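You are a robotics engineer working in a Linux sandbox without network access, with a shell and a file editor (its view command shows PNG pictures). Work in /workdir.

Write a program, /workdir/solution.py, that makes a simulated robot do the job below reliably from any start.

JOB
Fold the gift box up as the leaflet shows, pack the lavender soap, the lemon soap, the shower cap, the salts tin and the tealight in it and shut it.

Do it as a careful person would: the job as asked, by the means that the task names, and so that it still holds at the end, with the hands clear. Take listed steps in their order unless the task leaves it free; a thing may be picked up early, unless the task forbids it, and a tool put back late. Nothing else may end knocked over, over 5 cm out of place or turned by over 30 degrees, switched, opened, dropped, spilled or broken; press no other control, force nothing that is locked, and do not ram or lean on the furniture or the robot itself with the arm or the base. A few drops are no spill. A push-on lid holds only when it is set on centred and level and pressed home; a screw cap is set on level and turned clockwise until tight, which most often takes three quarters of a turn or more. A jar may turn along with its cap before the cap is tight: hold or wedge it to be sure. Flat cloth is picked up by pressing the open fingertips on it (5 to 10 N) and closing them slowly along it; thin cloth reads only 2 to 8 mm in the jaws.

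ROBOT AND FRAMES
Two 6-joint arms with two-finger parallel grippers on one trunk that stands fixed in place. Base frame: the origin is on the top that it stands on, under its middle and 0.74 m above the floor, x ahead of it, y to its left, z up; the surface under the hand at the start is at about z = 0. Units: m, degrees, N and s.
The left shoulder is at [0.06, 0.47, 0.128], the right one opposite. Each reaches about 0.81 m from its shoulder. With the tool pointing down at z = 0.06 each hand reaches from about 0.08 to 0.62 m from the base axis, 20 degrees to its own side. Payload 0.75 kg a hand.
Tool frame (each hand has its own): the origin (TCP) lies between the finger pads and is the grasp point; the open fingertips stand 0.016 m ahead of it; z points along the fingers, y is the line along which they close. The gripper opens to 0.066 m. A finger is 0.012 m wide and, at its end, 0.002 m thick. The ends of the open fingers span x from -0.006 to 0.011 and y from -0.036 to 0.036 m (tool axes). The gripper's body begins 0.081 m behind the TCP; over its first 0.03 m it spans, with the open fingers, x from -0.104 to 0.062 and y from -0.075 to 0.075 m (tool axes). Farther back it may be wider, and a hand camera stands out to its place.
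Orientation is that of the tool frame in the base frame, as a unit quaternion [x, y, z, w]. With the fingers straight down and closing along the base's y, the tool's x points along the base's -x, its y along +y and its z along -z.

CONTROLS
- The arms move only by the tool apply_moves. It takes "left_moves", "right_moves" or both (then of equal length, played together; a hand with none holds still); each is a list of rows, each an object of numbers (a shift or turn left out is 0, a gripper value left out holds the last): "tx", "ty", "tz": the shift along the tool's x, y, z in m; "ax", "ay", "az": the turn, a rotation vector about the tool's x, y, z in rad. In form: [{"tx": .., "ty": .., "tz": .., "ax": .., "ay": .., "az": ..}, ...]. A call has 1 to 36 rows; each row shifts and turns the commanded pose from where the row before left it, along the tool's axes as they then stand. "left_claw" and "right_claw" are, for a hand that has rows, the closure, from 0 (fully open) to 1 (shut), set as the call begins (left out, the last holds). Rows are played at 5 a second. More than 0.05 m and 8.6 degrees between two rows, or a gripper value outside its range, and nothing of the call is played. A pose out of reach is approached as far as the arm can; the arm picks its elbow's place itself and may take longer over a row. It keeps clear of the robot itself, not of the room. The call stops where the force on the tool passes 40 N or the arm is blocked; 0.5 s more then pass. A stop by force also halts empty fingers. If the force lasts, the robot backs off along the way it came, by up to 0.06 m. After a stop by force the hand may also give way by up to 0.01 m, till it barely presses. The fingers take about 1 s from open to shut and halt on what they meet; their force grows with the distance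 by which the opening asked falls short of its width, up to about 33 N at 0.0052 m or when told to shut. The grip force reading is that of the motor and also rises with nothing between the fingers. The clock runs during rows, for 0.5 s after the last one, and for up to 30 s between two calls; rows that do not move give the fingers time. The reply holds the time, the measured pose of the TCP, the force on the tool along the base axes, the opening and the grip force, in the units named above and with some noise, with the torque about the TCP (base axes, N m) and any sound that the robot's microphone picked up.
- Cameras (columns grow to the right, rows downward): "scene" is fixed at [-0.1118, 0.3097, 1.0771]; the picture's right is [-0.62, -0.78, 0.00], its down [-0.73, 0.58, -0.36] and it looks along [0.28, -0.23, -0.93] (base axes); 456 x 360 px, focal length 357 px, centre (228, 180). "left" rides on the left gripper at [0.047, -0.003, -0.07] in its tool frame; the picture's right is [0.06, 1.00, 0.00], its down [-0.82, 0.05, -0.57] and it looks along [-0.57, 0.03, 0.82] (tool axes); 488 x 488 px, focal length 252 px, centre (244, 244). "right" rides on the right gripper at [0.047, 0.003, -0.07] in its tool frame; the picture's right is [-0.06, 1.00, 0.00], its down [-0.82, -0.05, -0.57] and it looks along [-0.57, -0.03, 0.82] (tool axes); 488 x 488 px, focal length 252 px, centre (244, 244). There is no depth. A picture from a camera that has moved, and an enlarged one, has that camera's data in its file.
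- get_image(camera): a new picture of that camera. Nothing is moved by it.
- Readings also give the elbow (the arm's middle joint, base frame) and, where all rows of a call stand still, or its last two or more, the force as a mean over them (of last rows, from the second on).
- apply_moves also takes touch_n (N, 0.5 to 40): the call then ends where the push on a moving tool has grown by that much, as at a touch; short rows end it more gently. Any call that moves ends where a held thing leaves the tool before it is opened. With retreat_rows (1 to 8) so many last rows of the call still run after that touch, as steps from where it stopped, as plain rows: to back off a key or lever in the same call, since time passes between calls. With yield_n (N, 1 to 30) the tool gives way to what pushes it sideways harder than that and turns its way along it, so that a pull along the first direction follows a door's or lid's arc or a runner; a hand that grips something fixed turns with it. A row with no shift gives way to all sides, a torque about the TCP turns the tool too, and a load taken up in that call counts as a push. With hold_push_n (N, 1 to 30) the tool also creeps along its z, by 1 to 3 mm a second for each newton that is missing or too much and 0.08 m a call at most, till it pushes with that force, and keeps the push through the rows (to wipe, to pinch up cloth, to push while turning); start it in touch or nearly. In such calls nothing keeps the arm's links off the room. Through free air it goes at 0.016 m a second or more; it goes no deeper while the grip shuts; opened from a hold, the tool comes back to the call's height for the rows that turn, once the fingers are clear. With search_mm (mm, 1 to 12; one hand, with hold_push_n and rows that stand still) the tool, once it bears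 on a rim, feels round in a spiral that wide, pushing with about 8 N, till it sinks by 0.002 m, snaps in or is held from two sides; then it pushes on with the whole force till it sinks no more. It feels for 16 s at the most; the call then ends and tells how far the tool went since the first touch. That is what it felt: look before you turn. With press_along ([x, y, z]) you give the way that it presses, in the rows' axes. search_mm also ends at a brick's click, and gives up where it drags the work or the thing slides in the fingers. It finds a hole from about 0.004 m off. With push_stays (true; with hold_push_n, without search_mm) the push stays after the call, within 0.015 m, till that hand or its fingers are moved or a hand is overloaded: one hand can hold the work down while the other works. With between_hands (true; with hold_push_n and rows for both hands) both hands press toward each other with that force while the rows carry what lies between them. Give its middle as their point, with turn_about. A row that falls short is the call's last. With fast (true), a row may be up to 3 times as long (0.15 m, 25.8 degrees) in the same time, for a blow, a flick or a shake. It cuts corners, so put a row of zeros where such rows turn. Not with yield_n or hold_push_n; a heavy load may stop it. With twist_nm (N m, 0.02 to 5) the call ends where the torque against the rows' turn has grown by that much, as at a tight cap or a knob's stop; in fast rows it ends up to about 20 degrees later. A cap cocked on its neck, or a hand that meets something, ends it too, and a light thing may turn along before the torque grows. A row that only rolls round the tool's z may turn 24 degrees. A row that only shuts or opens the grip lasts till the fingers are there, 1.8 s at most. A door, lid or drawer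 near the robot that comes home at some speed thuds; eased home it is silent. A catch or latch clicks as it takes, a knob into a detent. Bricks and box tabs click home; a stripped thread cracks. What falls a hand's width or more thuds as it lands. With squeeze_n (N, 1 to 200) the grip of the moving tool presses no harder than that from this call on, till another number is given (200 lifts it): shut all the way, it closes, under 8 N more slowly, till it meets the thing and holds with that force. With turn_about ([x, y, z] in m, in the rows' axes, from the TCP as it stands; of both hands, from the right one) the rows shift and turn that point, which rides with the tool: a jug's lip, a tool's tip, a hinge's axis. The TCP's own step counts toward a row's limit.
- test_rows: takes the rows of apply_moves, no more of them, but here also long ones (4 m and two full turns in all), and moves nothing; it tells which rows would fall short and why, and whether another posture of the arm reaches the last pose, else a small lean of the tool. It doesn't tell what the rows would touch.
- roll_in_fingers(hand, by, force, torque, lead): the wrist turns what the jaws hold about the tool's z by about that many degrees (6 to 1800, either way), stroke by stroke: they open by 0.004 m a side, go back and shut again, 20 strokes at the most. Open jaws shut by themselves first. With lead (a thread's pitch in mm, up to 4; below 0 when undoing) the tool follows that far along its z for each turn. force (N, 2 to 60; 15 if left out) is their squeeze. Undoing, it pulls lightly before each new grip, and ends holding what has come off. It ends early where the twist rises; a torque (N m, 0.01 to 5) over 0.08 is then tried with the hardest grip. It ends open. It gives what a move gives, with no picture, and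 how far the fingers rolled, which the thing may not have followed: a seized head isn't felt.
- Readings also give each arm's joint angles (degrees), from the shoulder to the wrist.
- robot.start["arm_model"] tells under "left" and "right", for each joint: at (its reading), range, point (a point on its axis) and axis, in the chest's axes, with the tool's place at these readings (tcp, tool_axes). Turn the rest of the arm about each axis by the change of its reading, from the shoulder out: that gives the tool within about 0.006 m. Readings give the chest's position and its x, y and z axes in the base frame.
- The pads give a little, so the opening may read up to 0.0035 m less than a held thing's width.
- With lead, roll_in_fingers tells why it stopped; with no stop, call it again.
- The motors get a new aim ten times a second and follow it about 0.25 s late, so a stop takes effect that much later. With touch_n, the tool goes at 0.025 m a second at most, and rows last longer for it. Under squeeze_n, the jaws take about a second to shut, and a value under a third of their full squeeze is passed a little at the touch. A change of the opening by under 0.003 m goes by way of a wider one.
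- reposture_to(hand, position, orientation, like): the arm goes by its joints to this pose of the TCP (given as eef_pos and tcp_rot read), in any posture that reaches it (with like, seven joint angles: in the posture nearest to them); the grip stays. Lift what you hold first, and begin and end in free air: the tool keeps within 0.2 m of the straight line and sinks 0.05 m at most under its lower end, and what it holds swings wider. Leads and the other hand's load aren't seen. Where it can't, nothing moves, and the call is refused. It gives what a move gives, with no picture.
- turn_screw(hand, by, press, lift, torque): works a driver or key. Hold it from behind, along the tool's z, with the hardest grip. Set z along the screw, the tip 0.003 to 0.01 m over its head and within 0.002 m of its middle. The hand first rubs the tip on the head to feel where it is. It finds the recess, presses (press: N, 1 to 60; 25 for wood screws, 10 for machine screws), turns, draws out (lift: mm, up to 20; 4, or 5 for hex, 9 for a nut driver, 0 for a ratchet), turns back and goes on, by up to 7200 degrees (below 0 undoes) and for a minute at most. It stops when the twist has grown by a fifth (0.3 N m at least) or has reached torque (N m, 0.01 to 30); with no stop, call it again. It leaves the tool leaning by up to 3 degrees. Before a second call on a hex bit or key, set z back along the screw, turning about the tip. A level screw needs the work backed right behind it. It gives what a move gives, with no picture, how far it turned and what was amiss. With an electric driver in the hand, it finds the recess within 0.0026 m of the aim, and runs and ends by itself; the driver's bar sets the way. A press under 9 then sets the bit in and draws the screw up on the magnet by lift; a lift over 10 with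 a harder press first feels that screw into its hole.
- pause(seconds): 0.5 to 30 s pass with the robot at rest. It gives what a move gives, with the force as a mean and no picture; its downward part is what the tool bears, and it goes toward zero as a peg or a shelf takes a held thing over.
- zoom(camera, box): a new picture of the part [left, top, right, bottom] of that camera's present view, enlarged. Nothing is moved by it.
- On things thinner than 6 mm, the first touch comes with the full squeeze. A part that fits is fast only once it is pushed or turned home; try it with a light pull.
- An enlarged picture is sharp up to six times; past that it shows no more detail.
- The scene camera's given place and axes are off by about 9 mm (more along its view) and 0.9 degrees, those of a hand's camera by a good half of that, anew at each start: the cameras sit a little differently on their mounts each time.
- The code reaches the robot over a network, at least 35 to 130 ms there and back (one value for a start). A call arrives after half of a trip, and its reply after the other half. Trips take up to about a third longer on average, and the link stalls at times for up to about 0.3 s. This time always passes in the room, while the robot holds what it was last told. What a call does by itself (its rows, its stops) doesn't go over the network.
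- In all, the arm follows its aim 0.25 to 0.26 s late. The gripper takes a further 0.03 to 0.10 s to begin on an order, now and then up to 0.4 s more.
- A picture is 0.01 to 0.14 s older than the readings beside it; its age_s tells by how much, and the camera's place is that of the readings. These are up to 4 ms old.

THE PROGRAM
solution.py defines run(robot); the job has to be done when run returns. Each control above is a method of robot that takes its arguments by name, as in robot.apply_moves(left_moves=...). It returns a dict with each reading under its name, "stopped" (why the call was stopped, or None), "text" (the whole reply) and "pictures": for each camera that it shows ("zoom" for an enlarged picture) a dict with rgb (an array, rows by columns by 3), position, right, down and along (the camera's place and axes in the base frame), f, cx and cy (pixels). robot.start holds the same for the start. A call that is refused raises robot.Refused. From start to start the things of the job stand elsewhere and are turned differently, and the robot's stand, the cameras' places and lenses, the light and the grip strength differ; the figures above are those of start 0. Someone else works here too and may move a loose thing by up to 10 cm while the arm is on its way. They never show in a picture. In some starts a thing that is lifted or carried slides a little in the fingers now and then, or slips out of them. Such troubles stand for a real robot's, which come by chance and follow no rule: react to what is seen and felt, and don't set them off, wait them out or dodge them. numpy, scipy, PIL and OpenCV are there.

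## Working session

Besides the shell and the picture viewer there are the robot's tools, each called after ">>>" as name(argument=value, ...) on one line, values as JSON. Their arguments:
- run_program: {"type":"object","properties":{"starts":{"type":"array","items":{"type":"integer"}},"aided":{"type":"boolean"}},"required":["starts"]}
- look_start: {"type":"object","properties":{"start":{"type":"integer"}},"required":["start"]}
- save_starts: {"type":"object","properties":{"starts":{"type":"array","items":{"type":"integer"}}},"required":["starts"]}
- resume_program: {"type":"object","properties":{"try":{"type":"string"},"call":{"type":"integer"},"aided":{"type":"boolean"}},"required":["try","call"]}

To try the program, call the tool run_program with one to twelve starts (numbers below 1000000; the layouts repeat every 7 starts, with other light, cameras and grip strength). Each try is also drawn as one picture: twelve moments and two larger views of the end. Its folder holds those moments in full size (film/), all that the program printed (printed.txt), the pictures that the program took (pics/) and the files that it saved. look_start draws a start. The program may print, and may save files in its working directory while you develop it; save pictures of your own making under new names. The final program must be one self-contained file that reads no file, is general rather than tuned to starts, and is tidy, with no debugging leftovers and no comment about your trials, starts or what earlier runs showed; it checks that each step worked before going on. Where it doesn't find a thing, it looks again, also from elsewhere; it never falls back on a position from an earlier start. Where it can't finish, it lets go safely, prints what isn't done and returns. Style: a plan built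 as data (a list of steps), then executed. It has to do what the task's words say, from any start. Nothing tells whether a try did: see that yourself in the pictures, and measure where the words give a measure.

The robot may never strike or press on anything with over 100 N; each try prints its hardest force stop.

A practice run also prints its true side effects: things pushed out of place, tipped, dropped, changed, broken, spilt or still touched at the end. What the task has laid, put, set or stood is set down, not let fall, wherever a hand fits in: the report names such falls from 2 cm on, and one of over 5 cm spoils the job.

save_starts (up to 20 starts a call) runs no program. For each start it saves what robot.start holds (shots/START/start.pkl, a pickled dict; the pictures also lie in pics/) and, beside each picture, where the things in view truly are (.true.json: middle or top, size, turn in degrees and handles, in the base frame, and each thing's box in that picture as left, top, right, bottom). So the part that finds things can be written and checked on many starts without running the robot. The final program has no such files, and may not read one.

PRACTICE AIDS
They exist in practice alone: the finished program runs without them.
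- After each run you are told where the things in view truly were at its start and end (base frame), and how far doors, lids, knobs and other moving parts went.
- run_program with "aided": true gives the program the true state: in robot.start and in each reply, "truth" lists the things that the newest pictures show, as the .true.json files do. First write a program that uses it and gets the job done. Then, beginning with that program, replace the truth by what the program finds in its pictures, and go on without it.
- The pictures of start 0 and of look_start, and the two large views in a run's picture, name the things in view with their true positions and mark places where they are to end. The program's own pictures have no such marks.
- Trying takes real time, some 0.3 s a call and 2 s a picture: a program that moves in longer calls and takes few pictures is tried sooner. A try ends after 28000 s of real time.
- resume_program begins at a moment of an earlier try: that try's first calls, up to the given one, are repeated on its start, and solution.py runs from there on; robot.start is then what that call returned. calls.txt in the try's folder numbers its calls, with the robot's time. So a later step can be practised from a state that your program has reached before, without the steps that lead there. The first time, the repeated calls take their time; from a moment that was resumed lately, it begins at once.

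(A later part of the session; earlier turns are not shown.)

>>> run_program(starts=[43,44,45,46,47,48,49,50,51,52,53,38], aided=true)

```text
start 43: the program ran to its end; ended at 1383 s after 628 calls; force stops 0; side effects: none; picture: runs/090_start43/film.png
truly, at the start (base frame, m): gift box middle [0.151, -0.222, 0.002], turned 4.0 degrees; lavender soap middle [0.271, 0.378, 0.01], turned 110.0 degrees; lemon soap middle [0.108, 0.326, 0.01], turned -141.0 degrees; shower cap middle [0.199, 0.511, 0.009], turned 153.0 degrees; salts tin middle [0.151, 0.215, 0.01], turned 77.0 degrees; tealight middle [0.241, 0.302, 0.009], turned 86.0 degrees; gift box right lid wing middle [0.251, 0.02, 0.002], turned to 0.0 degrees (shut 90.0, open 0.0); gift box right back ear middle [0.27, -0.096, 0.002], turned to 0.0 degrees (shut 90.0, open 0.0); gift box lid middle [0.134, 0.009, 0.002], turned to 0.0 degrees (shut 90.0, open 0.0); gift box back wall middle [0.142, -0.104, 0.002], turned to -0.0 degrees (shut 90.0, open 0.0); gift box lid flap middle [0.126, 0.117, 0.002], turned to 0.0 degrees (shut 90.0, open 0.0); gift box right side middle [0.278, -0.213, 0.002], turned to 0.0 degrees (shut 90.0, open 0.0); gift box left lid wing middle [0.016, 0.004, 0.002], turned to 0.0 degrees (shut 90.0, open 0.0); gift box left back ear middle [0.014, -0.114, 0.002], turned to 0.0 degrees (shut 90.0, open 0.0); gift box right front ear middle [0.287, -0.33, 0.002], turned to -0.0 degrees (shut 90.0, open 0.0); gift box left side middle [0.023, -0.231, 0.002], turned to 0.0 degrees (shut 90.0, open 0.0)
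truly, at the end (base frame, m): gift box inside top [0.165, -0.065, 0.003], turned 2.0 degrees; gift box wall top middle [0.168, -0.156, 0.055], turned to 81.4 degrees (shut 90.0, open 0.0); gift box front wall middle [0.168, -0.159, 0.028], turned to 89.5 degrees (shut 90.0, open 0.0); gift box lid flap middle [0.168, -0.147, 0.026], turned to 85.4 degrees (shut 90.0, open 0.0)
truly, parts that move: gift box right lid wing turns from 90 (shut) to 0 (open) degrees: 0 at the start, 0 to 158.7 on the way, 89.2 at the end; gift box right back ear turns from 90 (shut) to 0 (open) degrees: 0 at the start, -63.8 to 159.4 on the way, 89.5 at the end; gift box lid turns from 90 (shut) to 0 (open) degrees: 0 at the start, -1 to 94.5 on the way, 94.4 at the end; gift box back wall turns from 90 (shut) to 0 (open) degrees: -0 at the start, -0.5 to 90.5 on the way, 87.7 at the end; gift box lid flap turns from 90 (shut) to 0 (open) degrees: 0 at the start, 0 to 116 on the way, 85.4 at the end; gift box right side turns from 90 (shut) to 0 (open) degrees: 0 at the start, 0 to 156.4 on the way, 89.8 at the end; gift box left lid wing turns from 90 (shut) to 0 (open) degrees: 0 at the start, 0 to 161.4 on the way, 93.8 at the end; gift box left back ear turns from 90 (shut) to 0 (open) degrees: 0 at the start, -47.1 to 164.5 on the way, 89.5 at the end
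stand the front wall up and roll it over: stopped in row 2 (right hand): the held thing left the tool; the commanded pose is now the measured one
pack the five items: stopped in row 8 (left hand): the held thing left the tool; the commanded pose is now the measured one
The box is folded, packed and shut.

start 44: the program ran to its end; ended at 1498 s after 704 calls; force stops 0; side effects: none; picture: runs/090_start44/film.png
truly, at the start (base frame, m): gift box middle [0.076, 0.246, 0.002], turned 147.0 degrees; lavender soap middle [0.069, -0.32, 0.01], turned -84.0 degrees; gift box inside top [0.075, 0.245, 0.003], turned 147.0 degrees; lemon soap middle [0.124, -0.169, 0.01], turned 20.0 degrees; shower cap middle [0.216, -0.44, 0.009], turned -2.0 degrees; salts tin middle [0.205, -0.09, 0.01], turned -101.0 degrees; tealight middle [0.041, -0.141, 0.009], turned -80.0 degrees; leaflet middle [0.457, 0.246, 0.133], turned -92.0 degrees; gift box inner wall middle [0.172, 0.396, 0.002], turned to -0.0 degrees (shut 90.0, open 0.0); gift box left front ear middle [0.247, 0.276, 0.002], turned to -0.0 degrees (shut 90.0, open 0.0); gift box wall top middle [0.156, 0.371, 0.002], turned to -0.0 degrees (shut 90.0, open 0.0); gift box front wall middle [0.14, 0.346, 0.002], turned to -0.0 degrees (shut 90.0, open 0.0); socket cup middle [0.32, -0.11, 0.018], turned -98.0 degrees; gift box left side middle [0.184, 0.177, 0.002], turned to 0.0 degrees (shut 90.0, open 0.0)
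truly, at the end (base frame, m): leaflet middle [0.457, 0.246, 0.133], turned -92.0 degrees; gift box wall top middle [0.191, 0.151, 0.055], turned to 82.0 degrees (shut 90.0, open 0.0); gift box front wall middle [0.191, 0.154, 0.028], turned to 89.5 degrees (shut 90.0, open 0.0); gift box inner wall middle [0.191, 0.147, 0.029], turned to 97.1 degrees (shut 90.0, open 0.0); gift box lid flap middle [0.19, 0.143, 0.026], turned to 85.5 degrees (shut 90.0, open 0.0)
truly, parts that move: gift box inner wall turns from 90 (shut) to 0 (open) degrees: -0 at the start, -0 to 99.4 on the way, 97.1 at the end; gift box left front ear turns from 90 (shut) to 0 (open) degrees: -0 at the start, -37.6 to 153.6 on the way, 89.6 at the end; gift box wall top turns from 90 (shut) to 0 (open) degrees: -0 at the start, -0 to 97.9 on the way, 82 at the end; gift box front wall turns from 90 (shut) to 0 (open) degrees: -0 at the start, -0 to 90.5 on the way, 89.5 at the end; gift box left side turns from 90 (shut) to 0 (open) degrees: 0 at the start, 0 to 149 on the way, 89.6 at the end; gift box left back ear turns from 90 (shut) to 0 (open) degrees: 0 at the start, -37.5 to 163.6 on the way, 90 at the end; gift box back wall turns from 90 (shut) to 0 (open) degrees: -0 at the start, -0.3 to 90.5 on the way, 87.7 at the end; gift box right side turns from 90 (shut) to 0 (open) degrees: 0 at the start, 0 to 149.5 on the way, 89.8 at the end
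The box is folded, packed and shut.

start 45: the program ran to its end; ended at 1283 s after 570 calls; force stops 0; side effects: none; picture: runs/090_start45/film.png
truly, at the start (base frame, m): gift box middle [0.202, -0.157, 0.002], turned -30.0 degrees; lavender soap middle [0.126, 0.351, 0.01], turned 108.0 degrees; gift box inside top [0.203, -0.155, 0.003], turned -30.0 degrees; lemon soap middle [0.159, 0.256, 0.01], turned -164.0 degrees; shower cap middle [0.273, 0.477, 0.009], turned 134.0 degrees; salts tin middle [0.063, 0.103, 0.01], turned 71.0 degrees; tealight middle [0.319, 0.234, 0.009], turned 76.0 degrees; gift box right front ear middle [0.254, -0.323, 0.002], turned to -0.0 degrees (shut 90.0, open 0.0); gift box right side middle [0.313, -0.221, 0.002], turned to 0.0 degrees (shut 90.0, open 0.0); gift box lid flap middle [0.373, 0.137, 0.002], turned to 0.0 degrees (shut 90.0, open 0.0); gift box inner wall middle [0.113, -0.31, 0.002], turned to -0.0 degrees (shut 90.0, open 0.0); gift box wall top middle [0.128, -0.285, 0.002], turned to -0.0 degrees (shut 90.0, open 0.0); gift box front wall middle [0.143, -0.259, 0.002], turned to -0.0 degrees (shut 90.0, open 0.0); gift box right back ear middle [0.372, -0.12, 0.002], turned to 0.0 degrees (shut 90.0, open 0.0); gift box left lid wing middle [0.218, 0.105, 0.002], turned to 0.0 degrees (shut 90.0, open 0.0)
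truly, at the end (base frame, m): gift box inside top [0.184, -0.055, 0.003], turned 0.0 degrees; gift box wall top middle [0.185, -0.145, 0.055], turned to 82.1 degrees (shut 90.0, open 0.0); gift box inner wall middle [0.185, -0.141, 0.029], turned to 97.0 degrees (shut 90.0, open 0.0)
truly, parts that move: gift box right front ear turns from 90 (shut) to 0 (open) degrees: -0 at the start, -50.2 to 152.9 on the way, 89.6 at the end; gift box right side turns from 90 (shut) to 0 (open) degrees: 0 at the start, 0 to 152.3 on the way, 89.8 at the end; gift box lid flap turns from 90 (shut) to 0 (open) degrees: 0 at the start, -0.1 to 115.3 on the way, 85.4 at the end; gift box inner wall turns from 90 (shut) to 0 (open) degrees: -0 at the start, -0 to 109.1 on the way, 97 at the end; gift box wall top turns from 90 (shut) to 0 (open) degrees: -0 at the start, -0 to 97.5 on the way, 82.1 at the end; gift box front wall turns from 90 (shut) to 0 (open) degrees: -0 at the start, -0 to 90.5 on the way, 89.5 at the end; gift box right back ear turns from 90 (shut) to 0 (open) degrees: 0 at the start, -50.1 to 165.2 on the way, 89.5 at the end; gift box left lid wing turns from 90 (shut) to 0 (open) degrees: 0 at the start, 0 to 160.9 on the way, 89.2 at the end
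The box is folded, packed and shut.

start 46: the program ran to its end; ended at 1196 s after 544 calls; force stops 0; side effects: none; picture: runs/090_start46/film.png
truly, at the start (base frame, m): gift box middle [0.229, -0.203, 0.002], turned -8.0 degrees; lavender soap middle [0.191, 0.353, 0.01], turned 120.0 degrees; gift box inside top [0.229, -0.201, 0.003], turned -8.0 degrees; lemon soap middle [0.132, 0.243, 0.01], turned -162.0 degrees; shower cap middle [0.236, 0.468, 0.009], turned -178.0 degrees; salts tin middle [0.221, 0.24, 0.01], turned 62.0 degrees; tealight middle [0.394, 0.271, 0.009], turned 116.0 degrees; gift box lid middle [0.261, 0.026, 0.002], turned to 0.0 degrees (shut 90.0, open 0.0); gift box right lid wing middle [0.378, 0.013, 0.002], turned to 0.0 degrees (shut 90.0, open 0.0); gift box back wall middle [0.245, -0.086, 0.002], turned to -0.0 degrees (shut 90.0, open 0.0); gift box right back ear middle [0.372, -0.104, 0.002], turned to 0.0 degrees (shut 90.0, open 0.0); gift box lid flap middle [0.277, 0.134, 0.002], turned to 0.0 degrees (shut 90.0, open 0.0); gift box left lid wing middle [0.145, 0.046, 0.002], turned to 0.0 degrees (shut 90.0, open 0.0); gift box left back ear middle [0.118, -0.068, 0.002], turned to 0.0 degrees (shut 90.0, open 0.0); gift box right side middle [0.356, -0.221, 0.002], turned to 0.0 degrees (shut 90.0, open 0.0); gift box left side middle [0.102, -0.185, 0.002], turned to 0.0 degrees (shut 90.0, open 0.0)
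truly, at the end (base frame, m): gift box wall top middle [0.203, -0.118, 0.055], turned to 80.6 degrees (shut 90.0, open 0.0); gift box inner wall middle [0.204, -0.114, 0.03], turned to 98.5 degrees (shut 90.0, open 0.0)
truly, parts that move: gift box lid turns from 90 (shut) to 0 (open) degrees: 0 at the start, -2.8 to 93.6 on the way, 93.6 at the end; gift box right lid wing turns from 90 (shut) to 0 (open) degrees: 0 at the start, 0 to 166.4 on the way, 89.5 at the end; gift box back wall turns from 90 (shut) to 0 (open) degrees: -0 at the start, -0.1 to 90.5 on the way, 87.8 at the end; gift box right back ear turns from 90 (shut) to 0 (open) degrees: 0 at the start, -48.7 to 164 on the way, 90 at the end; gift box lid flap turns from 90 (shut) to 0 (open) degrees: 0 at the start, 0 to 117.6 on the way, 86.2 at the end; gift box left lid wing turns from 90 (shut) to 0 (open) degrees: 0 at the start, 0 to 158.1 on the way, 92.4 at the end; gift box left back ear turns from 90 (shut) to 0 (open) degrees: 0 at the start, -27.9 to 164.5 on the way, 90.2 at the end; gift box right side turns from 90 (shut) to 0 (open) degrees: 0 at the start, 0 to 151.9 on the way, 89.8 at the end
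The box is folded, packed and shut.

start 47: the program ran to its end; ended at 2068 s after 742 calls; force stops 0; side effects: none; picture: runs/090_start47/film.png
truly, at the start (base frame, m): gift box middle [0.124, 0.208, 0.002], turned 151.0 degrees; lavender soap middle [0.123, -0.231, 0.01], turned -55.0 degrees; gift box inside top [0.123, 0.206, 0.003], turned 151.0 degrees; lemon soap middle [0.263, -0.229, 0.01], turned -5.0 degrees; shower cap middle [0.236, -0.352, 0.009], turned 2.0 degrees; salts tin middle [0.196, -0.109, 0.01], turned -120.0 degrees; tealight middle [0.018, -0.215, 0.009], turned -128.0 degrees; socket cup middle [0.32, -0.11, 0.018], turned -98.0 degrees; gift box left back ear middle [0.179, 0.043, 0.002], turned to 0.0 degrees (shut 90.0, open 0.0); gift box left side middle [0.236, 0.146, 0.002], turned to 0.0 degrees (shut 90.0, open 0.0); gift box left lid wing middle [0.113, -0.055, 0.002], turned to 0.0 degrees (shut 90.0, open 0.0); leaflet middle [0.462, 0.185, 0.133], turned -82.0 degrees; gift box back wall middle [0.067, 0.104, 0.002], turned to -0.0 degrees (shut 90.0, open 0.0); gift box left front ear middle [0.293, 0.249, 0.002], turned to -0.0 degrees (shut 90.0, open 0.0); gift box lid middle [0.012, 0.005, 0.002], turned to 0.0 degrees (shut 90.0, open 0.0); gift box lid flap middle [-0.04, -0.09, 0.002], turned to 0.0 degrees (shut 90.0, open 0.0)
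truly, at the end (base frame, m): gift box middle [0.124, 0.208, 0.002], turned 151.0 degrees; lavender soap middle [0.123, -0.231, 0.01], turned -55.0 degrees; gift box inside top [0.123, 0.206, 0.003], turned 151.0 degrees; lemon soap middle [0.263, -0.229, 0.01], turned -5.0 degrees; shower cap middle [0.236, -0.352, 0.009], turned 2.0 degrees; salts tin middle [0.196, -0.109, 0.01], turned -120.0 degrees; tealight middle [0.018, -0.215, 0.009], turned -128.0 degrees; gift box inner wall middle [0.21, 0.363, 0.002], turned to -0.0 degrees (shut 90.0, open 0.0); gift box wall top middle [0.196, 0.337, 0.002], turned to -0.0 degrees (shut 90.0, open 0.0); gift box front wall middle [0.181, 0.311, 0.002], turned to -0.0 degrees (shut 90.0, open 0.0); gift box left front ear middle [0.293, 0.249, 0.002], turned to -0.0 degrees (shut 90.0, open 0.0); gift box right front ear middle [0.069, 0.373, 0.002], turned to -0.0 degrees (shut 90.0, open 0.0); leaflet middle [0.462, 0.185, 0.133], turned -82.0 degrees; gift box left side middle [0.236, 0.146, 0.002], turned to 0.0 degrees (shut 90.0, open 0.0); socket cup middle [0.32, -0.11, 0.018], turned -98.0 degrees; gift box right side middle [0.012, 0.27, 0.002], turned to 0.0 degrees (shut 90.0, open 0.0)
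truly, parts that move: gift box left back ear turns from 90 (shut) to 0 (open) degrees: 0 at the start, 0 to 0 on the way, 0 at the end; gift box left side turns from 90 (shut) to 0 (open) degrees: 0 at the start, 0 to 0 on the way, 0 at the end; gift box left lid wing turns from 90 (shut) to 0 (open) degrees: 0 at the start, 0 to 0 on the way, 0 at the end; gift box back wall turns from 90 (shut) to 0 (open) degrees: -0 at the start, -0 to -0 on the way, -0 at the end; gift box left front ear turns from 90 (shut) to 0 (open) degrees: -0 at the start, -0 to -0 on the way, -0 at the end; gift box lid turns from 90 (shut) to 0 (open) degrees: 0 at the start, 0 to 0 on the way, 0 at the end; gift box lid flap turns from 90 (shut) to 0 (open) degrees: 0 at the start, 0 to 0 on the way, 0 at the end; gift box inner wall turns from 90 (shut) to 0 (open) degrees: -0 at the start, -0 to -0 on the way, -0 at the end
fold both sides up: the tealight is not to be found
fold both sides up: the tealight is not to be found
fold both sides up: the tealight is not to be found
fold both sides up: the tealight is not to be found
fold both sides up: the tealight is not to be found
fold both sides up: the tealight is not to be found
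fold both sides up: the tealight is not to be found
fold both sides up: the tealight is not to be found
fold both sides up: the tealight is not to be found
fold both sides up: the tealight is not to be found
fold both sides up: the tealight is not to be found
fold both sides up: the tealight is not to be found
fold both sides up: the tealight is not to be found
fold both sides up: the tealight is not to be found
fold both sides up: the tealight is not to be found
fold both sides up: the tealight is not to be found
Stopped (it did not work in 14 more tries). Not done: fold both sides up; turn the four ears in; stand the front wall up and roll it over; fold the lid's wings and flap up; pack the five items; see that wings and flap still stand; raise the back wall and shut the lid.

start 48: the program ran to its end; ended at 1260 s after 564 calls; force stops 1, the hardest at 40 N; side effects: none; picture: runs/090_start48/film.png
truly, at the start (base frame, m): gift box middle [0.168, -0.202, 0.002], turned 2.0 degrees; lavender soap middle [0.171, 0.356, 0.01], turned 118.0 degrees; gift box inside top [0.168, -0.2, 0.003], turned 2.0 degrees; lemon soap middle [0.089, 0.291, 0.01], turned 177.0 degrees; shower cap middle [0.256, 0.416, 0.009], turned 179.0 degrees; salts tin middle [0.187, 0.232, 0.01], turned 62.0 degrees; tealight middle [0.293, 0.212, 0.009], turned 121.0 degrees; gift box right front ear middle [0.3, -0.315, 0.002], turned to -0.0 degrees (shut 90.0, open 0.0); gift box inner wall middle [0.174, -0.379, 0.002], turned to -0.0 degrees (shut 90.0, open 0.0); gift box wall top middle [0.173, -0.35, 0.002], turned to -0.0 degrees (shut 90.0, open 0.0); gift box front wall middle [0.172, -0.32, 0.002], turned to -0.0 degrees (shut 90.0, open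 0.0); gift box right side middle [0.296, -0.198, 0.002], turned to 0.0 degrees (shut 90.0, open 0.0); gift box lid flap middle [0.157, 0.138, 0.002], turned to 0.0 degrees (shut 90.0, open 0.0); gift box left front ear middle [0.044, -0.323, 0.002], turned to -0.0 degrees (shut 90.0, open 0.0)
truly, at the end (base frame, m): gift box wall top middle [0.21, -0.128, 0.055], turned to 81.3 degrees (shut 90.0, open 0.0); gift box inner wall middle [0.21, -0.124, 0.03], turned to 97.9 degrees (shut 90.0, open 0.0)
truly, parts that move: gift box right front ear turns from 90 (shut) to 0 (open) degrees: -0 at the start, -38.4 to 152.6 on the way, 89.6 at the end; gift box inner wall turns from 90 (shut) to 0 (open) degrees: -0 at the start, -0 to 100.1 on the way, 97.9 at the end; gift box wall top turns from 90 (shut) to 0 (open) degrees: -0 at the start, -0 to 97.5 on the way, 81.3 at the end; gift box front wall turns from 90 (shut) to 0 (open) degrees: -0 at the start, -0 to 90.6 on the way, 89.5 at the end; gift box right side turns from 90 (shut) to 0 (open) degrees: 0 at the start, 0 to 149.3 on the way, 90 at the end; gift box lid flap turns from 90 (shut) to 0 (open) degrees: 0 at the start, 0 to 119.9 on the way, 85.4 at the end; gift box left front ear turns from 90 (shut) to 0 (open) degrees: -0 at the start, -32.6 to 151.9 on the way, 89.6 at the end; gift box right lid wing turns from 90 (shut) to 0 (open) degrees: 0 at the start, 0 to 158.2 on the way, 89.5 at the end
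fold both sides up: stopped in row 2 (left hand): the force on the tool passed its limit at 40 N (the readings are from after the stop); the commanded pose is now the measured one
The box is folded, packed and shut.

start 49: the program ran to its end; ended at 1902 s after 946 calls; force stops 0; side effects: none; picture: runs/090_start49/film.png
truly, at the start (base frame, m): gift box middle [0.054, 0.174, 0.002], turned 177.0 degrees; lavender soap middle [-0.007, -0.293, 0.01], turned -89.0 degrees; gift box inside top [0.054, 0.172, 0.003], turned 177.0 degrees; lemon soap middle [0.235, -0.161, 0.01], turned 27.0 degrees; salts tin middle [0.139, -0.264, 0.01], turned -96.0 degrees; tealight middle [0.06, -0.262, 0.009], turned -76.0 degrees; leaflet middle [0.428, 0.255, 0.133], turned -89.0 degrees; gift box left front ear middle [0.187, 0.285, 0.002], turned to -0.0 degrees (shut 90.0, open 0.0)
truly, at the end (base frame, m): leaflet middle [0.428, 0.255, 0.133], turned -89.0 degrees; gift box wall top middle [0.169, 0.145, 0.055], turned to 81.1 degrees (shut 90.0, open 0.0); gift box front wall middle [0.169, 0.148, 0.028], turned to 89.5 degrees (shut 90.0, open 0.0); gift box inner wall middle [0.169, 0.141, 0.03], turned to 98.1 degrees (shut 90.0, open 0.0); gift box lid flap middle [0.169, 0.136, 0.027], turned to 85.8 degrees (shut 90.0, open 0.0)
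truly, parts that move: gift box left front ear turns from 90 (shut) to 0 (open) degrees: -0 at the start, -29.3 to 152.8 on the way, 89.6 at the end; gift box left side turns from 90 (shut) to 0 (open) degrees: 0 at the start, -0.1 to 147.2 on the way, 89.6 at the end; gift box front wall turns from 90 (shut) to 0 (open) degrees: -0 at the start, -0 to 90.5 on the way, 89.5 at the end; gift box wall top turns from 90 (shut) to 0 (open) degrees: -0 at the start, -0 to 97.8 on the way, 81.1 at the end; gift box inner wall turns from 90 (shut) to 0 (open) degrees: -0 at the start, -0 to 109 on the way, 98.1 at the end; gift box left back ear turns from 90 (shut) to 0 (open) degrees: 0 at the start, -13.4 to 162.3 on the way, 90 at the end; gift box left lid wing turns from 90 (shut) to 0 (open) degrees: 0 at the start, 0 to 163 on the way, 90.7 at the end; gift box lid flap turns from 90 (shut) to 0 (open) degrees: 0 at the start, 0 to 111.7 on the way, 85.8 at the end
fold both sides up: the flap does not come up
fold both sides up: the flap does not come up
fold both sides up: the flap does not come up
fold both sides up: the flap does not come up
The box is folded, packed and shut.

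start 50: the program ran to its end; ended at 1522 s after 674 calls; force stops 1, the hardest at 40 N; side effects: none; picture: runs/090_start50/film.png
truly, at the start (base frame, m): gift box middle [0.151, -0.222, 0.002], turned 4.0 degrees; lavender soap middle [0.271, 0.378, 0.01], turned 110.0 degrees; gift box inside top [0.15, -0.22, 0.003], turned 4.0 degrees; lemon soap middle [0.108, 0.326, 0.01], turned -141.0 degrees; shower cap middle [0.199, 0.511, 0.009], turned 153.0 degrees; salts tin middle [0.151, 0.215, 0.01], turned 77.0 degrees; tealight middle [0.241, 0.302, 0.009], turned 86.0 degrees; gift box right front ear middle [0.287, -0.33, 0.002], turned to -0.0 degrees (shut 90.0, open 0.0); gift box inner wall middle [0.163, -0.399, 0.002], turned to -0.0 degrees (shut 90.0, open 0.0); gift box wall top middle [0.161, -0.37, 0.002], turned to -0.0 degrees (shut 90.0, open 0.0); gift box front wall middle [0.159, -0.34, 0.002], turned to -0.0 degrees (shut 90.0, open 0.0); gift box right side middle [0.278, -0.213, 0.002], turned to 0.0 degrees (shut 90.0, open 0.0); gift box lid flap middle [0.126, 0.117, 0.002], turned to 0.0 degrees (shut 90.0, open 0.0); gift box left front ear middle [0.031, -0.348, 0.002], turned to -0.0 degrees (shut 90.0, open 0.0); gift box right back ear middle [0.27, -0.096, 0.002], turned to 0.0 degrees (shut 90.0, open 0.0)
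truly, at the end (base frame, m): gift box wall top middle [0.12, -0.187, 0.055], turned to 82.1 degrees (shut 90.0, open 0.0); gift box right side middle [0.248, -0.144, 0.028], turned to 90.9 degrees (shut 90.0, open 0.0); gift box front wall middle [0.119, -0.19, 0.028], turned to 89.5 degrees (shut 90.0, open 0.0); gift box lid flap middle [0.123, -0.179, 0.027], turned to 85.7 degrees (shut 90.0, open 0.0)
truly, parts that move: gift box right front ear turns from 90 (shut) to 0 (open) degrees: -0 at the start, -47.5 to 152.4 on the way, 89.6 at the end; gift box inner wall turns from 90 (shut) to 0 (open) degrees: -0 at the start, -0 to 99.9 on the way, 97 at the end; gift box wall top turns from 90 (shut) to 0 (open) degrees: -0 at the start, -0 to 97.9 on the way, 82.1 at the end; gift box front wall turns from 90 (shut) to 0 (open) degrees: -0 at the start, -0 to 90.5 on the way, 89.5 at the end; gift box right side turns from 90 (shut) to 0 (open) degrees: 0 at the start, 0 to 151.5 on the way, 90.9 at the end; gift box lid flap turns from 90 (shut) to 0 (open) degrees: 0 at the start, 0 to 116.5 on the way, 85.7 at the end; gift box left front ear turns from 90 (shut) to 0 (open) degrees: -0 at the start, -47.4 to 152.3 on the way, 89.6 at the end; gift box right back ear turns from 90 (shut) to 0 (open) degrees: 0 at the start, -47.4 to 164.3 on the way, 89.5 at the end
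raise the back wall and shut the lid: a pose was out of reach
raise the back wall and shut the lid: stopped in row 23 (left hand): the force on the tool passed its limit at 40 N (the readings are from after the stop); the commanded pose is now the measured one
raise the back wall and shut the lid: a pose was out of reach
The box is folded, packed and shut.

start 51: the program ran to its end; ended at 332 s after 209 calls; force stops 0; side effects: welcome lid is still touched; picture: runs/090_start51/film.png
truly, at the start (base frame, m): gift box middle [0.076, 0.246, 0.002], turned 147.0 degrees; lavender soap middle [0.069, -0.32, 0.01], turned -84.0 degrees; gift box inside top [0.075, 0.245, 0.003], turned 147.0 degrees; lemon soap middle [0.124, -0.169, 0.01], turned 20.0 degrees; shower cap middle [0.216, -0.44, 0.009], turned -2.0 degrees; salts tin middle [0.205, -0.09, 0.01], turned -101.0 degrees; tealight middle [0.041, -0.141, 0.009], turned -80.0 degrees; leaflet middle [0.457, 0.246, 0.133], turned -92.0 degrees; gift box inner wall middle [0.172, 0.396, 0.002], turned to -0.0 degrees (shut 90.0, open 0.0); gift box left front ear middle [0.247, 0.276, 0.002], turned to -0.0 degrees (shut 90.0, open 0.0); gift box wall top middle [0.156, 0.371, 0.002], turned to -0.0 degrees (shut 90.0, open 0.0); gift box front wall middle [0.14, 0.346, 0.002], turned to -0.0 degrees (shut 90.0, open 0.0); gift box left side middle [0.184, 0.177, 0.002], turned to 0.0 degrees (shut 90.0, open 0.0); socket cup middle [0.32, -0.11, 0.018], turned -98.0 degrees
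truly, at the end (base frame, m): gift box middle [0.113, 0.185, 0.002], turned 151.0 degrees; lavender soap middle [0.069, -0.32, 0.01], turned -84.0 degrees; gift box inside top [0.112, 0.184, 0.003], turned 151.0 degrees; lemon soap middle [0.212, -0.213, 0.01], turned 0.0 degrees; shower cap middle [0.216, -0.44, 0.009], turned -2.0 degrees; salts tin middle [0.205, -0.09, 0.01], turned -101.0 degrees; gift box lid middle [0.0, -0.016, 0.002], turned to 0.0 degrees (shut 90.0, open 0.0); gift box right lid wing middle [-0.105, 0.038, 0.002], turned to 0.3 degrees (shut 90.0, open 0.0); gift box back wall middle [0.055, 0.082, 0.002], turned to -0.0 degrees (shut 90.0, open 0.0); gift box right back ear middle [-0.057, 0.145, 0.002], turned to 0.2 degrees (shut 90.0, open 0.0); gift box lid flap middle [-0.053, -0.111, 0.002], turned to 0.2 degrees (shut 90.0, open 0.0); gift box left lid wing middle [0.101, -0.077, 0.002], turned to 0.5 degrees (shut 90.0, open 0.0); gift box left side middle [0.224, 0.123, 0.002], turned to 0.1 degrees (shut 90.0, open 0.0); gift box left back ear middle [0.167, 0.02, 0.002], turned to 0.1 degrees (shut 90.0, open 0.0); gift box right side middle [0.001, 0.248, 0.002], turned to 0.2 degrees (shut 90.0, open 0.0); gift box left front ear middle [0.282, 0.226, 0.002], turned to -0.0 degrees (shut 90.0, open 0.0)
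truly, parts that move: gift box inner wall turns from 90 (shut) to 0 (open) degrees: -0 at the start, -0 to -0 on the way, -0 at the end; gift box left front ear turns from 90 (shut) to 0 (open) degrees: -0 at the start, -0 to -0 on the way, -0 at the end; gift box wall top turns from 90 (shut) to 0 (open) degrees: -0 at the start, -0 to -0 on the way, -0 at the end; gift box front wall turns from 90 (shut) to 0 (open) degrees: -0 at the start, -0 to -0 on the way, -0 at the end; gift box left side turns from 90 (shut) to 0 (open) degrees: 0 at the start, 0 to 0.2 on the way, 0.1 at the end; gift box left back ear turns from 90 (shut) to 0 (open) degrees: 0 at the start, 0 to 0.2 on the way, 0.1 at the end; gift box back wall turns from 90 (shut) to 0 (open) degrees: -0 at the start, -0 to -0 on the way, -0 at the end; gift box right side turns from 90 (shut) to 0 (open) degrees: 0 at the start, 0 to 0.3 on the way, 0.2 at the end
fold both sides up: a pose was out of reach
fold both sides up: a pose was out of reach
fold both sides up: a pose was out of reach
fold both sides up: a pose was out of reach
fold both sides up: a pose was out of reach
fold both sides up: a pose was out of reach
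fold both sides up: a pose was out of reach
fold both sides up: a pose was out of reach
fold both sides up: a pose was out of reach
fold both sides up: a pose was out of reach
fold both sides up: a pose was out of reach
fold both sides up: a pose was out of reach
fold both sides up: a pose was out of reach
fold both sides up: a pose was out of reach
fold both sides up: a pose was out of reach
fold both sides up: a pose was out of reach
Stopped (it did not work in 14 more tries). Not done: fold both sides up; turn the four ears in; stand the front wall up and roll it over; fold the lid's wings and flap up; pack the five items; see that wings and flap still stand; raise the back wall and shut the lid.

start 52: the program ran to its end; ended at 1347 s after 621 calls; force stops 0; side effects: none; picture: runs/090_start52/film.png
truly, at the start (base frame, m): gift box middle [0.202, -0.157, 0.002], turned -30.0 degrees; lavender soap middle [0.126, 0.351, 0.01], turned 108.0 degrees; gift box inside top [0.203, -0.155, 0.003], turned -30.0 degrees; lemon soap middle [0.159, 0.256, 0.01], turned -164.0 degrees; shower cap middle [0.273, 0.477, 0.009], turned 134.0 degrees; salts tin middle [0.063, 0.103, 0.01], turned 71.0 degrees; tealight middle [0.319, 0.234, 0.009], turned 76.0 degrees; gift box right front ear middle [0.254, -0.323, 0.002], turned to -0.0 degrees (shut 90.0, open 0.0); gift box right side middle [0.313, -0.221, 0.002], turned to 0.0 degrees (shut 90.0, open 0.0); gift box inner wall middle [0.113, -0.31, 0.002], turned to -0.0 degrees (shut 90.0, open 0.0); gift box wall top middle [0.128, -0.285, 0.002], turned to -0.0 degrees (shut 90.0, open 0.0); gift box front wall middle [0.143, -0.259, 0.002], turned to -0.0 degrees (shut 90.0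, open 0.0); gift box right back ear middle [0.372, -0.12, 0.002], turned to 0.0 degrees (shut 90.0, open 0.0)
truly, at the end (base frame, m): gift box wall top middle [0.22, -0.14, 0.055], turned to 80.8 degrees (shut 90.0, open 0.0); gift box inner wall middle [0.219, -0.136, 0.03], turned to 98.3 degrees (shut 90.0, open 0.0)
truly, parts that move: gift box right front ear turns from 90 (shut) to 0 (open) degrees: -0 at the start, -57 to 152.6 on the way, 89.6 at the end; gift box right side turns from 90 (shut) to 0 (open) degrees: 0 at the start, 0 to 154.3 on the way, 89.9 at the end; gift box inner wall turns from 90 (shut) to 0 (open) degrees: -0 at the start, -0 to 109.5 on the way, 98.3 at the end; gift box wall top turns from 90 (shut) to 0 (open) degrees: -0 at the start, -0 to 96.9 on the way, 80.8 at the end; gift box front wall turns from 90 (shut) to 0 (open) degrees: -0 at the start, -0 to 90.5 on the way, 89.5 at the end; gift box right back ear turns from 90 (shut) to 0 (open) degrees: 0 at the start, -57 to 164.3 on the way, 89.5 at the end; gift box lid flap turns from 90 (shut) to 0 (open) degrees: 0 at the start, 0 to 117.9 on the way, 85.4 at the end; gift box left lid wing turns from 90 (shut) to 0 (open) degrees: 0 at the start, 0 to 159.8 on the way, 89.5 at the end
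pack the five items: the box has moved
The box is folded, packed and shut.

start 53: the program ran to its end; ended at 1206 s after 530 calls; force stops 0; side effects: none; picture: runs/090_start53/film.png
truly, at the start (base frame, m): gift box middle [0.229, -0.203, 0.002], turned -8.0 degrees; lavender soap middle [0.191, 0.353, 0.01], turned 120.0 degrees; gift box inside top [0.229, -0.201, 0.003], turned -8.0 degrees; lemon soap middle [0.132, 0.243, 0.01], turned -162.0 degrees; shower cap middle [0.236, 0.468, 0.009], turned -178.0 degrees; salts tin middle [0.221, 0.24, 0.01], turned 62.0 degrees; tealight middle [0.394, 0.271, 0.009], turned 116.0 degrees; gift box lid middle [0.261, 0.026, 0.002], turned to 0.0 degrees (shut 90.0, open 0.0); gift box right lid wing middle [0.378, 0.013, 0.002], turned to 0.0 degrees (shut 90.0, open 0.0); gift box back wall middle [0.245, -0.086, 0.002], turned to -0.0 degrees (shut 90.0, open 0.0); gift box lid flap middle [0.277, 0.134, 0.002], turned to 0.0 degrees (shut 90.0, open 0.0); gift box right back ear middle [0.372, -0.104, 0.002], turned to 0.0 degrees (shut 90.0, open 0.0); gift box left lid wing middle [0.145, 0.046, 0.002], turned to 0.0 degrees (shut 90.0, open 0.0); gift box left back ear middle [0.118, -0.068, 0.002], turned to 0.0 degrees (shut 90.0, open 0.0); gift box right side middle [0.356, -0.221, 0.002], turned to 0.0 degrees (shut 90.0, open 0.0); gift box left side middle [0.102, -0.185, 0.002], turned to 0.0 degrees (shut 90.0, open 0.0)
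truly, at the end (base frame, m): gift box wall top middle [0.217, -0.112, 0.055], turned to 81.5 degrees (shut 90.0, open 0.0); gift box inner wall middle [0.217, -0.108, 0.029], turned to 97.6 degrees (shut 90.0, open 0.0)
truly, parts that move: gift box lid turns from 90 (shut) to 0 (open) degrees: 0 at the start, -3.8 to 94.4 on the way, 94.4 at the end; gift box right lid wing turns from 90 (shut) to 0 (open) degrees: 0 at the start, 0 to 172 on the way, 89.7 at the end; gift box back wall turns from 90 (shut) to 0 (open) degrees: -0 at the start, -0.1 to 90.5 on the way, 87.7 at the end; gift box lid flap turns from 90 (shut) to 0 (open) degrees: 0 at the start, 0 to 118.2 on the way, 85.4 at the end; gift box right back ear turns from 90 (shut) to 0 (open) degrees: 0 at the start, -49 to 164.5 on the way, 89.5 at the end; gift box left lid wing turns from 90 (shut) to 0 (open) degrees: 0 at the start, 0 to 158.1 on the way, 92.4 at the end; gift box left back ear turns from 90 (shut) to 0 (open) degrees: 0 at the start, -59.6 to 165.1 on the way, 89.5 at the end; gift box right side turns from 90 (shut) to 0 (open) degrees: 0 at the start, 0 to 152 on the way, 90.4 at the end
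stand the front wall up and roll it over: no free way for the left hand
The box is folded, packed and shut.

start 38: the program ran to its end; ended at 7156 s after 2716 calls; force stops 0; side effects: none; picture: runs/090_start38/film.png
truly, at the start (base frame, m): gift box middle [0.202, -0.157, 0.002], turned -30.0 degrees; lavender soap middle [0.125, 0.351, 0.01], turned 108.0 degrees; gift box inside top [0.203, -0.155, 0.003], turned -30.0 degrees; lemon soap middle [0.158, 0.256, 0.01], turned -164.0 degrees; shower cap middle [0.273, 0.477, 0.009], turned 134.0 degrees; salts tin middle [0.063, 0.103, 0.01], turned 71.0 degrees; tealight middle [0.318, 0.235, 0.009], turned 76.0 degrees; gift box lid middle [0.318, 0.043, 0.002], turned to 0.0 degrees (shut 90.0, open 0.0); gift box back wall middle [0.262, -0.055, 0.002], turned to -0.0 degrees (shut 90.0, open 0.0); gift box left lid wing middle [0.218, 0.105, 0.002], turned to 0.0 degrees (shut 90.0, open 0.0); gift box left back ear middle [0.151, 0.009, 0.002], turned to 0.0 degrees (shut 90.0, open 0.0); gift box right lid wing middle [0.422, -0.013, 0.002], turned to 0.0 degrees (shut 90.0, open 0.0); gift box lid flap middle [0.373, 0.137, 0.002], turned to 0.0 degrees (shut 90.0, open 0.0); gift box right back ear middle [0.372, -0.119, 0.002], turned to 0.0 degrees (shut 90.0, open 0.0); gift box left side middle [0.091, -0.092, 0.002], turned to 0.0 degrees (shut 90.0, open 0.0); gift box right side middle [0.313, -0.221, 0.002], turned to 0.0 degrees (shut 90.0, open 0.0)
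truly, at the end (base frame, m): gift box middle [0.175, -0.049, 0.002], turned 2.0 degrees; lavender soap middle [0.125, 0.351, 0.01], turned 108.0 degrees; gift box inside top [0.175, -0.047, 0.003], turned 2.0 degrees; lemon soap middle [0.222, -0.004, 0.013], turned 93.0 degrees; shower cap middle [0.137, -0.083, 0.012], turned 2.0 degrees; salts tin middle [-0.098, 0.169, 0.01], turned 146.0 degrees; tealight middle [-0.097, 0.272, 0.009], turned -41.0 degrees; gift box lid flap middle [0.161, 0.277, 0.022], turned to 67.2 degrees (shut 90.0, open 0.0); gift box right lid wing middle [0.259, 0.189, 0.022], turned to 99.6 degrees (shut 90.0, open 0.0); gift box wall top middle [0.178, -0.137, 0.055], turned to 80.2 degrees (shut 90.0, open 0.0); gift box lid middle [0.165, 0.182, 0.002], turned to -0.0 degrees (shut 90.0, open 0.0); gift box front wall middle [0.178, -0.141, 0.028], turned to 89.6 degrees (shut 90.0, open 0.0); gift box inner wall middle [0.178, -0.134, 0.03], turned to 98.9 degrees (shut 90.0, open 0.0); gift box left lid wing middle [0.071, 0.182, 0.022], turned to 98.7 degrees (shut 90.0, open 0.0)
truly, parts that move: gift box lid turns from 90 (shut) to 0 (open) degrees: 0 at the start, -0.2 to 1 on the way, -0 at the end; gift box back wall turns from 90 (shut) to 0 (open) degrees: -0 at the start, -0.2 to 0.3 on the way, 0 at the end; gift box left lid wing turns from 90 (shut) to 0 (open) degrees: 0 at the start, 0 to 166.1 on the way, 98.7 at the end; gift box left back ear turns from 90 (shut) to 0 (open) degrees: 0 at the start, -44.6 to 162.1 on the way, 87.4 at the end; gift box right lid wing turns from 90 (shut) to 0 (open) degrees: 0 at the start, 0 to 167.6 on the way, 99.6 at the end; gift box lid flap turns from 90 (shut) to 0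 (open) degrees: 0 at the start, 0 to 117.6 on the way, 67.2 at the end; gift box right back ear turns from 90 (shut) to 0 (open) degrees: 0 at the start, -55.5 to 164.1 on the way, 88.8 at the end; gift box left side turns from 90 (shut) to 0 (open) degrees: 0 at the start, 0 to 150.8 on the way, 89.9 at the end
pack the five items: a pose was out of reach
pack the five items: no way to get at the lavender soap
pack the five items: stopped in row 20 (left hand): the held thing left the tool; the commanded pose is now the measured one
pack the five items: the shower cap does not stay put
pack the five items: the shower cap does not stay put
pack the five items: the shower cap does not stay put
pack the five items: the shower cap does not stay put
pack the five items: the shower cap does not stay put
pack the five items: the shower cap does not stay put
pack the five items: the shower cap does not stay put
pack the five items: the shower cap does not stay put
pack the five items: the shower cap does not stay put
pack the five items: the shower cap does not stay put
pack the five items: the shower cap does not stay put
pack the five items: the shower cap does not stay put
pack the five items: the shower cap does not stay put
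pack the five items: the shower cap does not stay put
Stopped (it did not work in 14 more tries). Not done: pack the five items; see that wings and flap still stand; raise the back wall and shut the lid.
```

```bash
cd /workdir && ls -la --time-style=full-iso runs/090_start*/log.txt && head -60 runs/090_start47/log.txt | cut -c1-260
```

```text
-rw-r--r-- 1 agent agent 110184 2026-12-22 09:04:39.673369635 +0000 runs/090_start38/log.txt
-rw-r--r-- 1 agent agent  43735 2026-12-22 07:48:57.907939770 +0000 runs/090_start43/log.txt
-rw-r--r-- 1 agent agent  49410 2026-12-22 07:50:44.595939770 +0000 runs/090_start44/log.txt
-rw-r--r-- 1 agent agent  39356 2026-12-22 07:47:49.771939770 +0000 runs/090_start45/log.txt
-rw-r--r-- 1 agent agent  37902 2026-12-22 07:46:08.923939770 +0000 runs/090_start46/log.txt
-rw-r--r-- 1 agent agent  24262 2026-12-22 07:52:42.747939770 +0000 runs/090_start47/log.txt
-rw-r--r-- 1 agent agent  39639 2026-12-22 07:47:01.967939770 +0000 runs/090_start48/log.txt
-rw-r--r-- 1 agent agent  66848 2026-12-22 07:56:19.019939770 +0000 runs/090_start49/log.txt
-rw-r--r-- 1 agent agent  47235 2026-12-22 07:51:23.012081219 +0000 runs/090_start50/log.txt
-rw-r--r-- 1 agent agent  35132 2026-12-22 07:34:48.839939770 +0000 runs/090_start51/log.txt
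-rw-r--r-- 1 agent agent  43982 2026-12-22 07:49:07.576235273 +0000 runs/090_start52/log.txt
-rw-r--r-- 1 agent agent  36862 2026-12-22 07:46:21.475939770 +0000 runs/090_start53/log.txt
  2 l t12 at 316 294 302 err -0.5 3.9 2.1 F 0 0 1 w66.0     
  4 r t18 at 316 -290 300 err 0.2 0 0.8 F 0 0 0 w66.3     
  7 l t23 at 219 241 305 err -1.4 1.1 1 F 1 -1 1 w66.0     
  9 r t28 at 220 -240 303 err -0.3 0 -1.4 F 2 2 3 w66.3     
  11 l t32 at 148 221 304 err -2.2 1 -0.4 F 1 -1 0 w66.0     
  13 r t37 at 150 -220 302 err -0.1 -0.1 -2.2 F 1 1 2 w66.3     
  16 l t43 at 290 134 302 err 0.4 1 2.6 F -3 4 -3 w66.0     
  18 r t49 at 289 -133 303 err -0.6 0.1 3.4 F -3 -5 -5 w66.3     
  20 l t55 at 304 472 258 err 2 2.3 -4.4 F 1 0 0 w66.0     
  21 r t61 at 302 -468 260 err -0.4 1.4 -2.1 F 1 0 -1 w66.3     
SURVEY 22 cpu25 box 126 206 151 e(2 -2 0.0) sho(2 -2 0 -0) lav(2 -1 0 1) lem(1 -1 0 -1) sal(2 -1 0 0) tea?
STEP fold both sides up 22
 * 23 scene x1 0.96 box 126 206 151 e(2 -2 0.0) 0s
SEARCH tealight tea?
  24 l t84 at -124 -166 302 err 1.5 -1.2 2.2 F 3 0 -2 w66.0     
  26 r t91 at -407 342 301 err -0.6 -0.1 1 F 1 1 0 w66.3     
  29 l t96 at -65 -75 305 err 0.6 -0.1 1 F -2 1 3 w66.0     
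  31 r t101 at -298 345 302 err 0.6 0.3 -2.3 F 1 -2 2 w66.3     
  33 l t105 at -13 -22 304 err 1.7 1.4 0.1 F -2 1 1 w66.0     
  35 r t110 at -227 361 303 err 0 -0.1 -1.3 F 2 -3 2 w66.3     
  38 l t116 at -179 -16 303 err -0.1 -0.6 3.7 F 4 -3 -4 w66.0     
  40 r t121 at -308 217 302 err -0.3 -0.1 2.6 F 0 6 -5 w66.3     
  42 l t128 at -27 -319 258 err -0.5 -3.1 -4.6 F -3 -1 3 w66.0     
  43 r t134 at -481 506 260 err -0.1 0 -2.3 F -2 0 2 w66.3     
  46 l t148 at -125 -166 301 err 0.5 0.3 1.9 F 3 0 -3 w66.0     
  49 r t160 at -407 344 303 err 0.3 1.2 3.2 F 1 4 -4 w66.3     
  52 l t165 at -65 -76 305 err 1.4 -0.7 1.3 F -3 2 2 w66.0     
  54 r t170 at -298 344 301 err 0.6 -1 -2.6 F 0 -3 3 w66.3     
  56 l t174 at -13 -22 304 err 1.4 1.2 -0.2 F -1 0 1 w66.0     
  58 r t179 at -227 363 303 err 0.4 1.7 -1.4 F 1 -2 2 w66.3     
  61 l t183 at -180 -15 302 err 0 -0.1 3.2 F 4 -3 -5 w66.0     
  63 r t187 at -310 218 303 err -2 1.2 3.9 F 0 6 -5 w66.3     
  65 l t193 at -27 -318 257 err -0.4 -2.2 -5.4 F -1 0 0 w66.0     
  66 r t198 at -481 507 260 err -0.2 0.1 -2.2 F -2 0 0 w66.3     
!!! fold both sides up: the tealight is not to be found
 * 68 scene x1 0.96 box 126 206 151 e(2 -2 0.0) 0s
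SEARCH tealight tea?
  69 l t208 at -124 -165 301 err 1.9 -0.2 1.9 F 2 1 0 w66.0     
  71 r t215 at -405 342 300 err 1.1 -0.1 0.3 F 2 2 -2 w66.3     
  74 l t220 at -67 -75 304 err -0.7 0.4 0 F -3 1 3 w66.0     
  76 r t225 at -298 345 301 err 0.7 -0.3 -2.8 F 0 -2 2 w66.3     
  78 l t229 at -13 -23 305 err 1 0.3 0.6 F 0 0 -1 w66.0     
  80 r t233 at -225 361 303 err 2.1 -0.2 -1.3 F 0 -3 3 w66.3     
  83 l t239 at -177 -15 302 err 2.4 0.5 2.6 F 4 -2 -4 w66.0     
  85 r t245 at -309 219 302 err -1.7 1.3 2.3 F 1 2 -1 w66.3     
  87 l t252 at -28 -319 258 err -1.5 -3.2 -3.8 F -2 -1 2 w66.0     
  88 r t258 at -482 507 262 err -1 0.5 -0.2 F -1 -2 2 w66.3     
  91 l t272 at -125 -167 302 err 0.5 -0.8 2.3 F 1 0 -1 w66.0     
  94 r t284 at -406 344 301 err 1.2 1 1.7 F 2 4 -2 w66.3     
  97 l t289 at -65 -75 305 err 0.6 0.2 0.9 F -3 1 2 w66.0     
  99 r t294 at -298 344 302 err 0.6 -1 -1.8 F 0 -1 0 w66.3     
  101 l t298 at -12 -21 305 err 2.1 2.3 0.8 F -1 1 2 w66.0     
  103 r t303 at -225 361 301 err 2.1 -0.4 -2.6 F 0 -1 0 w66.3     
  106 l t307 at -179 -15 302 err 0.8 -0.1 2.5 F 1 0 -1 w66.0     
  108 r t312 at -310 218 304 err -1.3 1.2 4.8 F 0 3 -2 w66.3     
  110 l t317 at -26 -319 256 err 0.5 -3.3 -6.4 F -2 -1 1 w66.0     
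  111 r t322 at -481 508 260 err 0 1.5 -1.7 F -2 -2 2 w66.3     
!!! fold both sides up: the tealight is not to be found
 * 113 scene x1 0.96 box 126 206 151 e(2 -2 0.0) 0s
SEARCH tealight tea?
```

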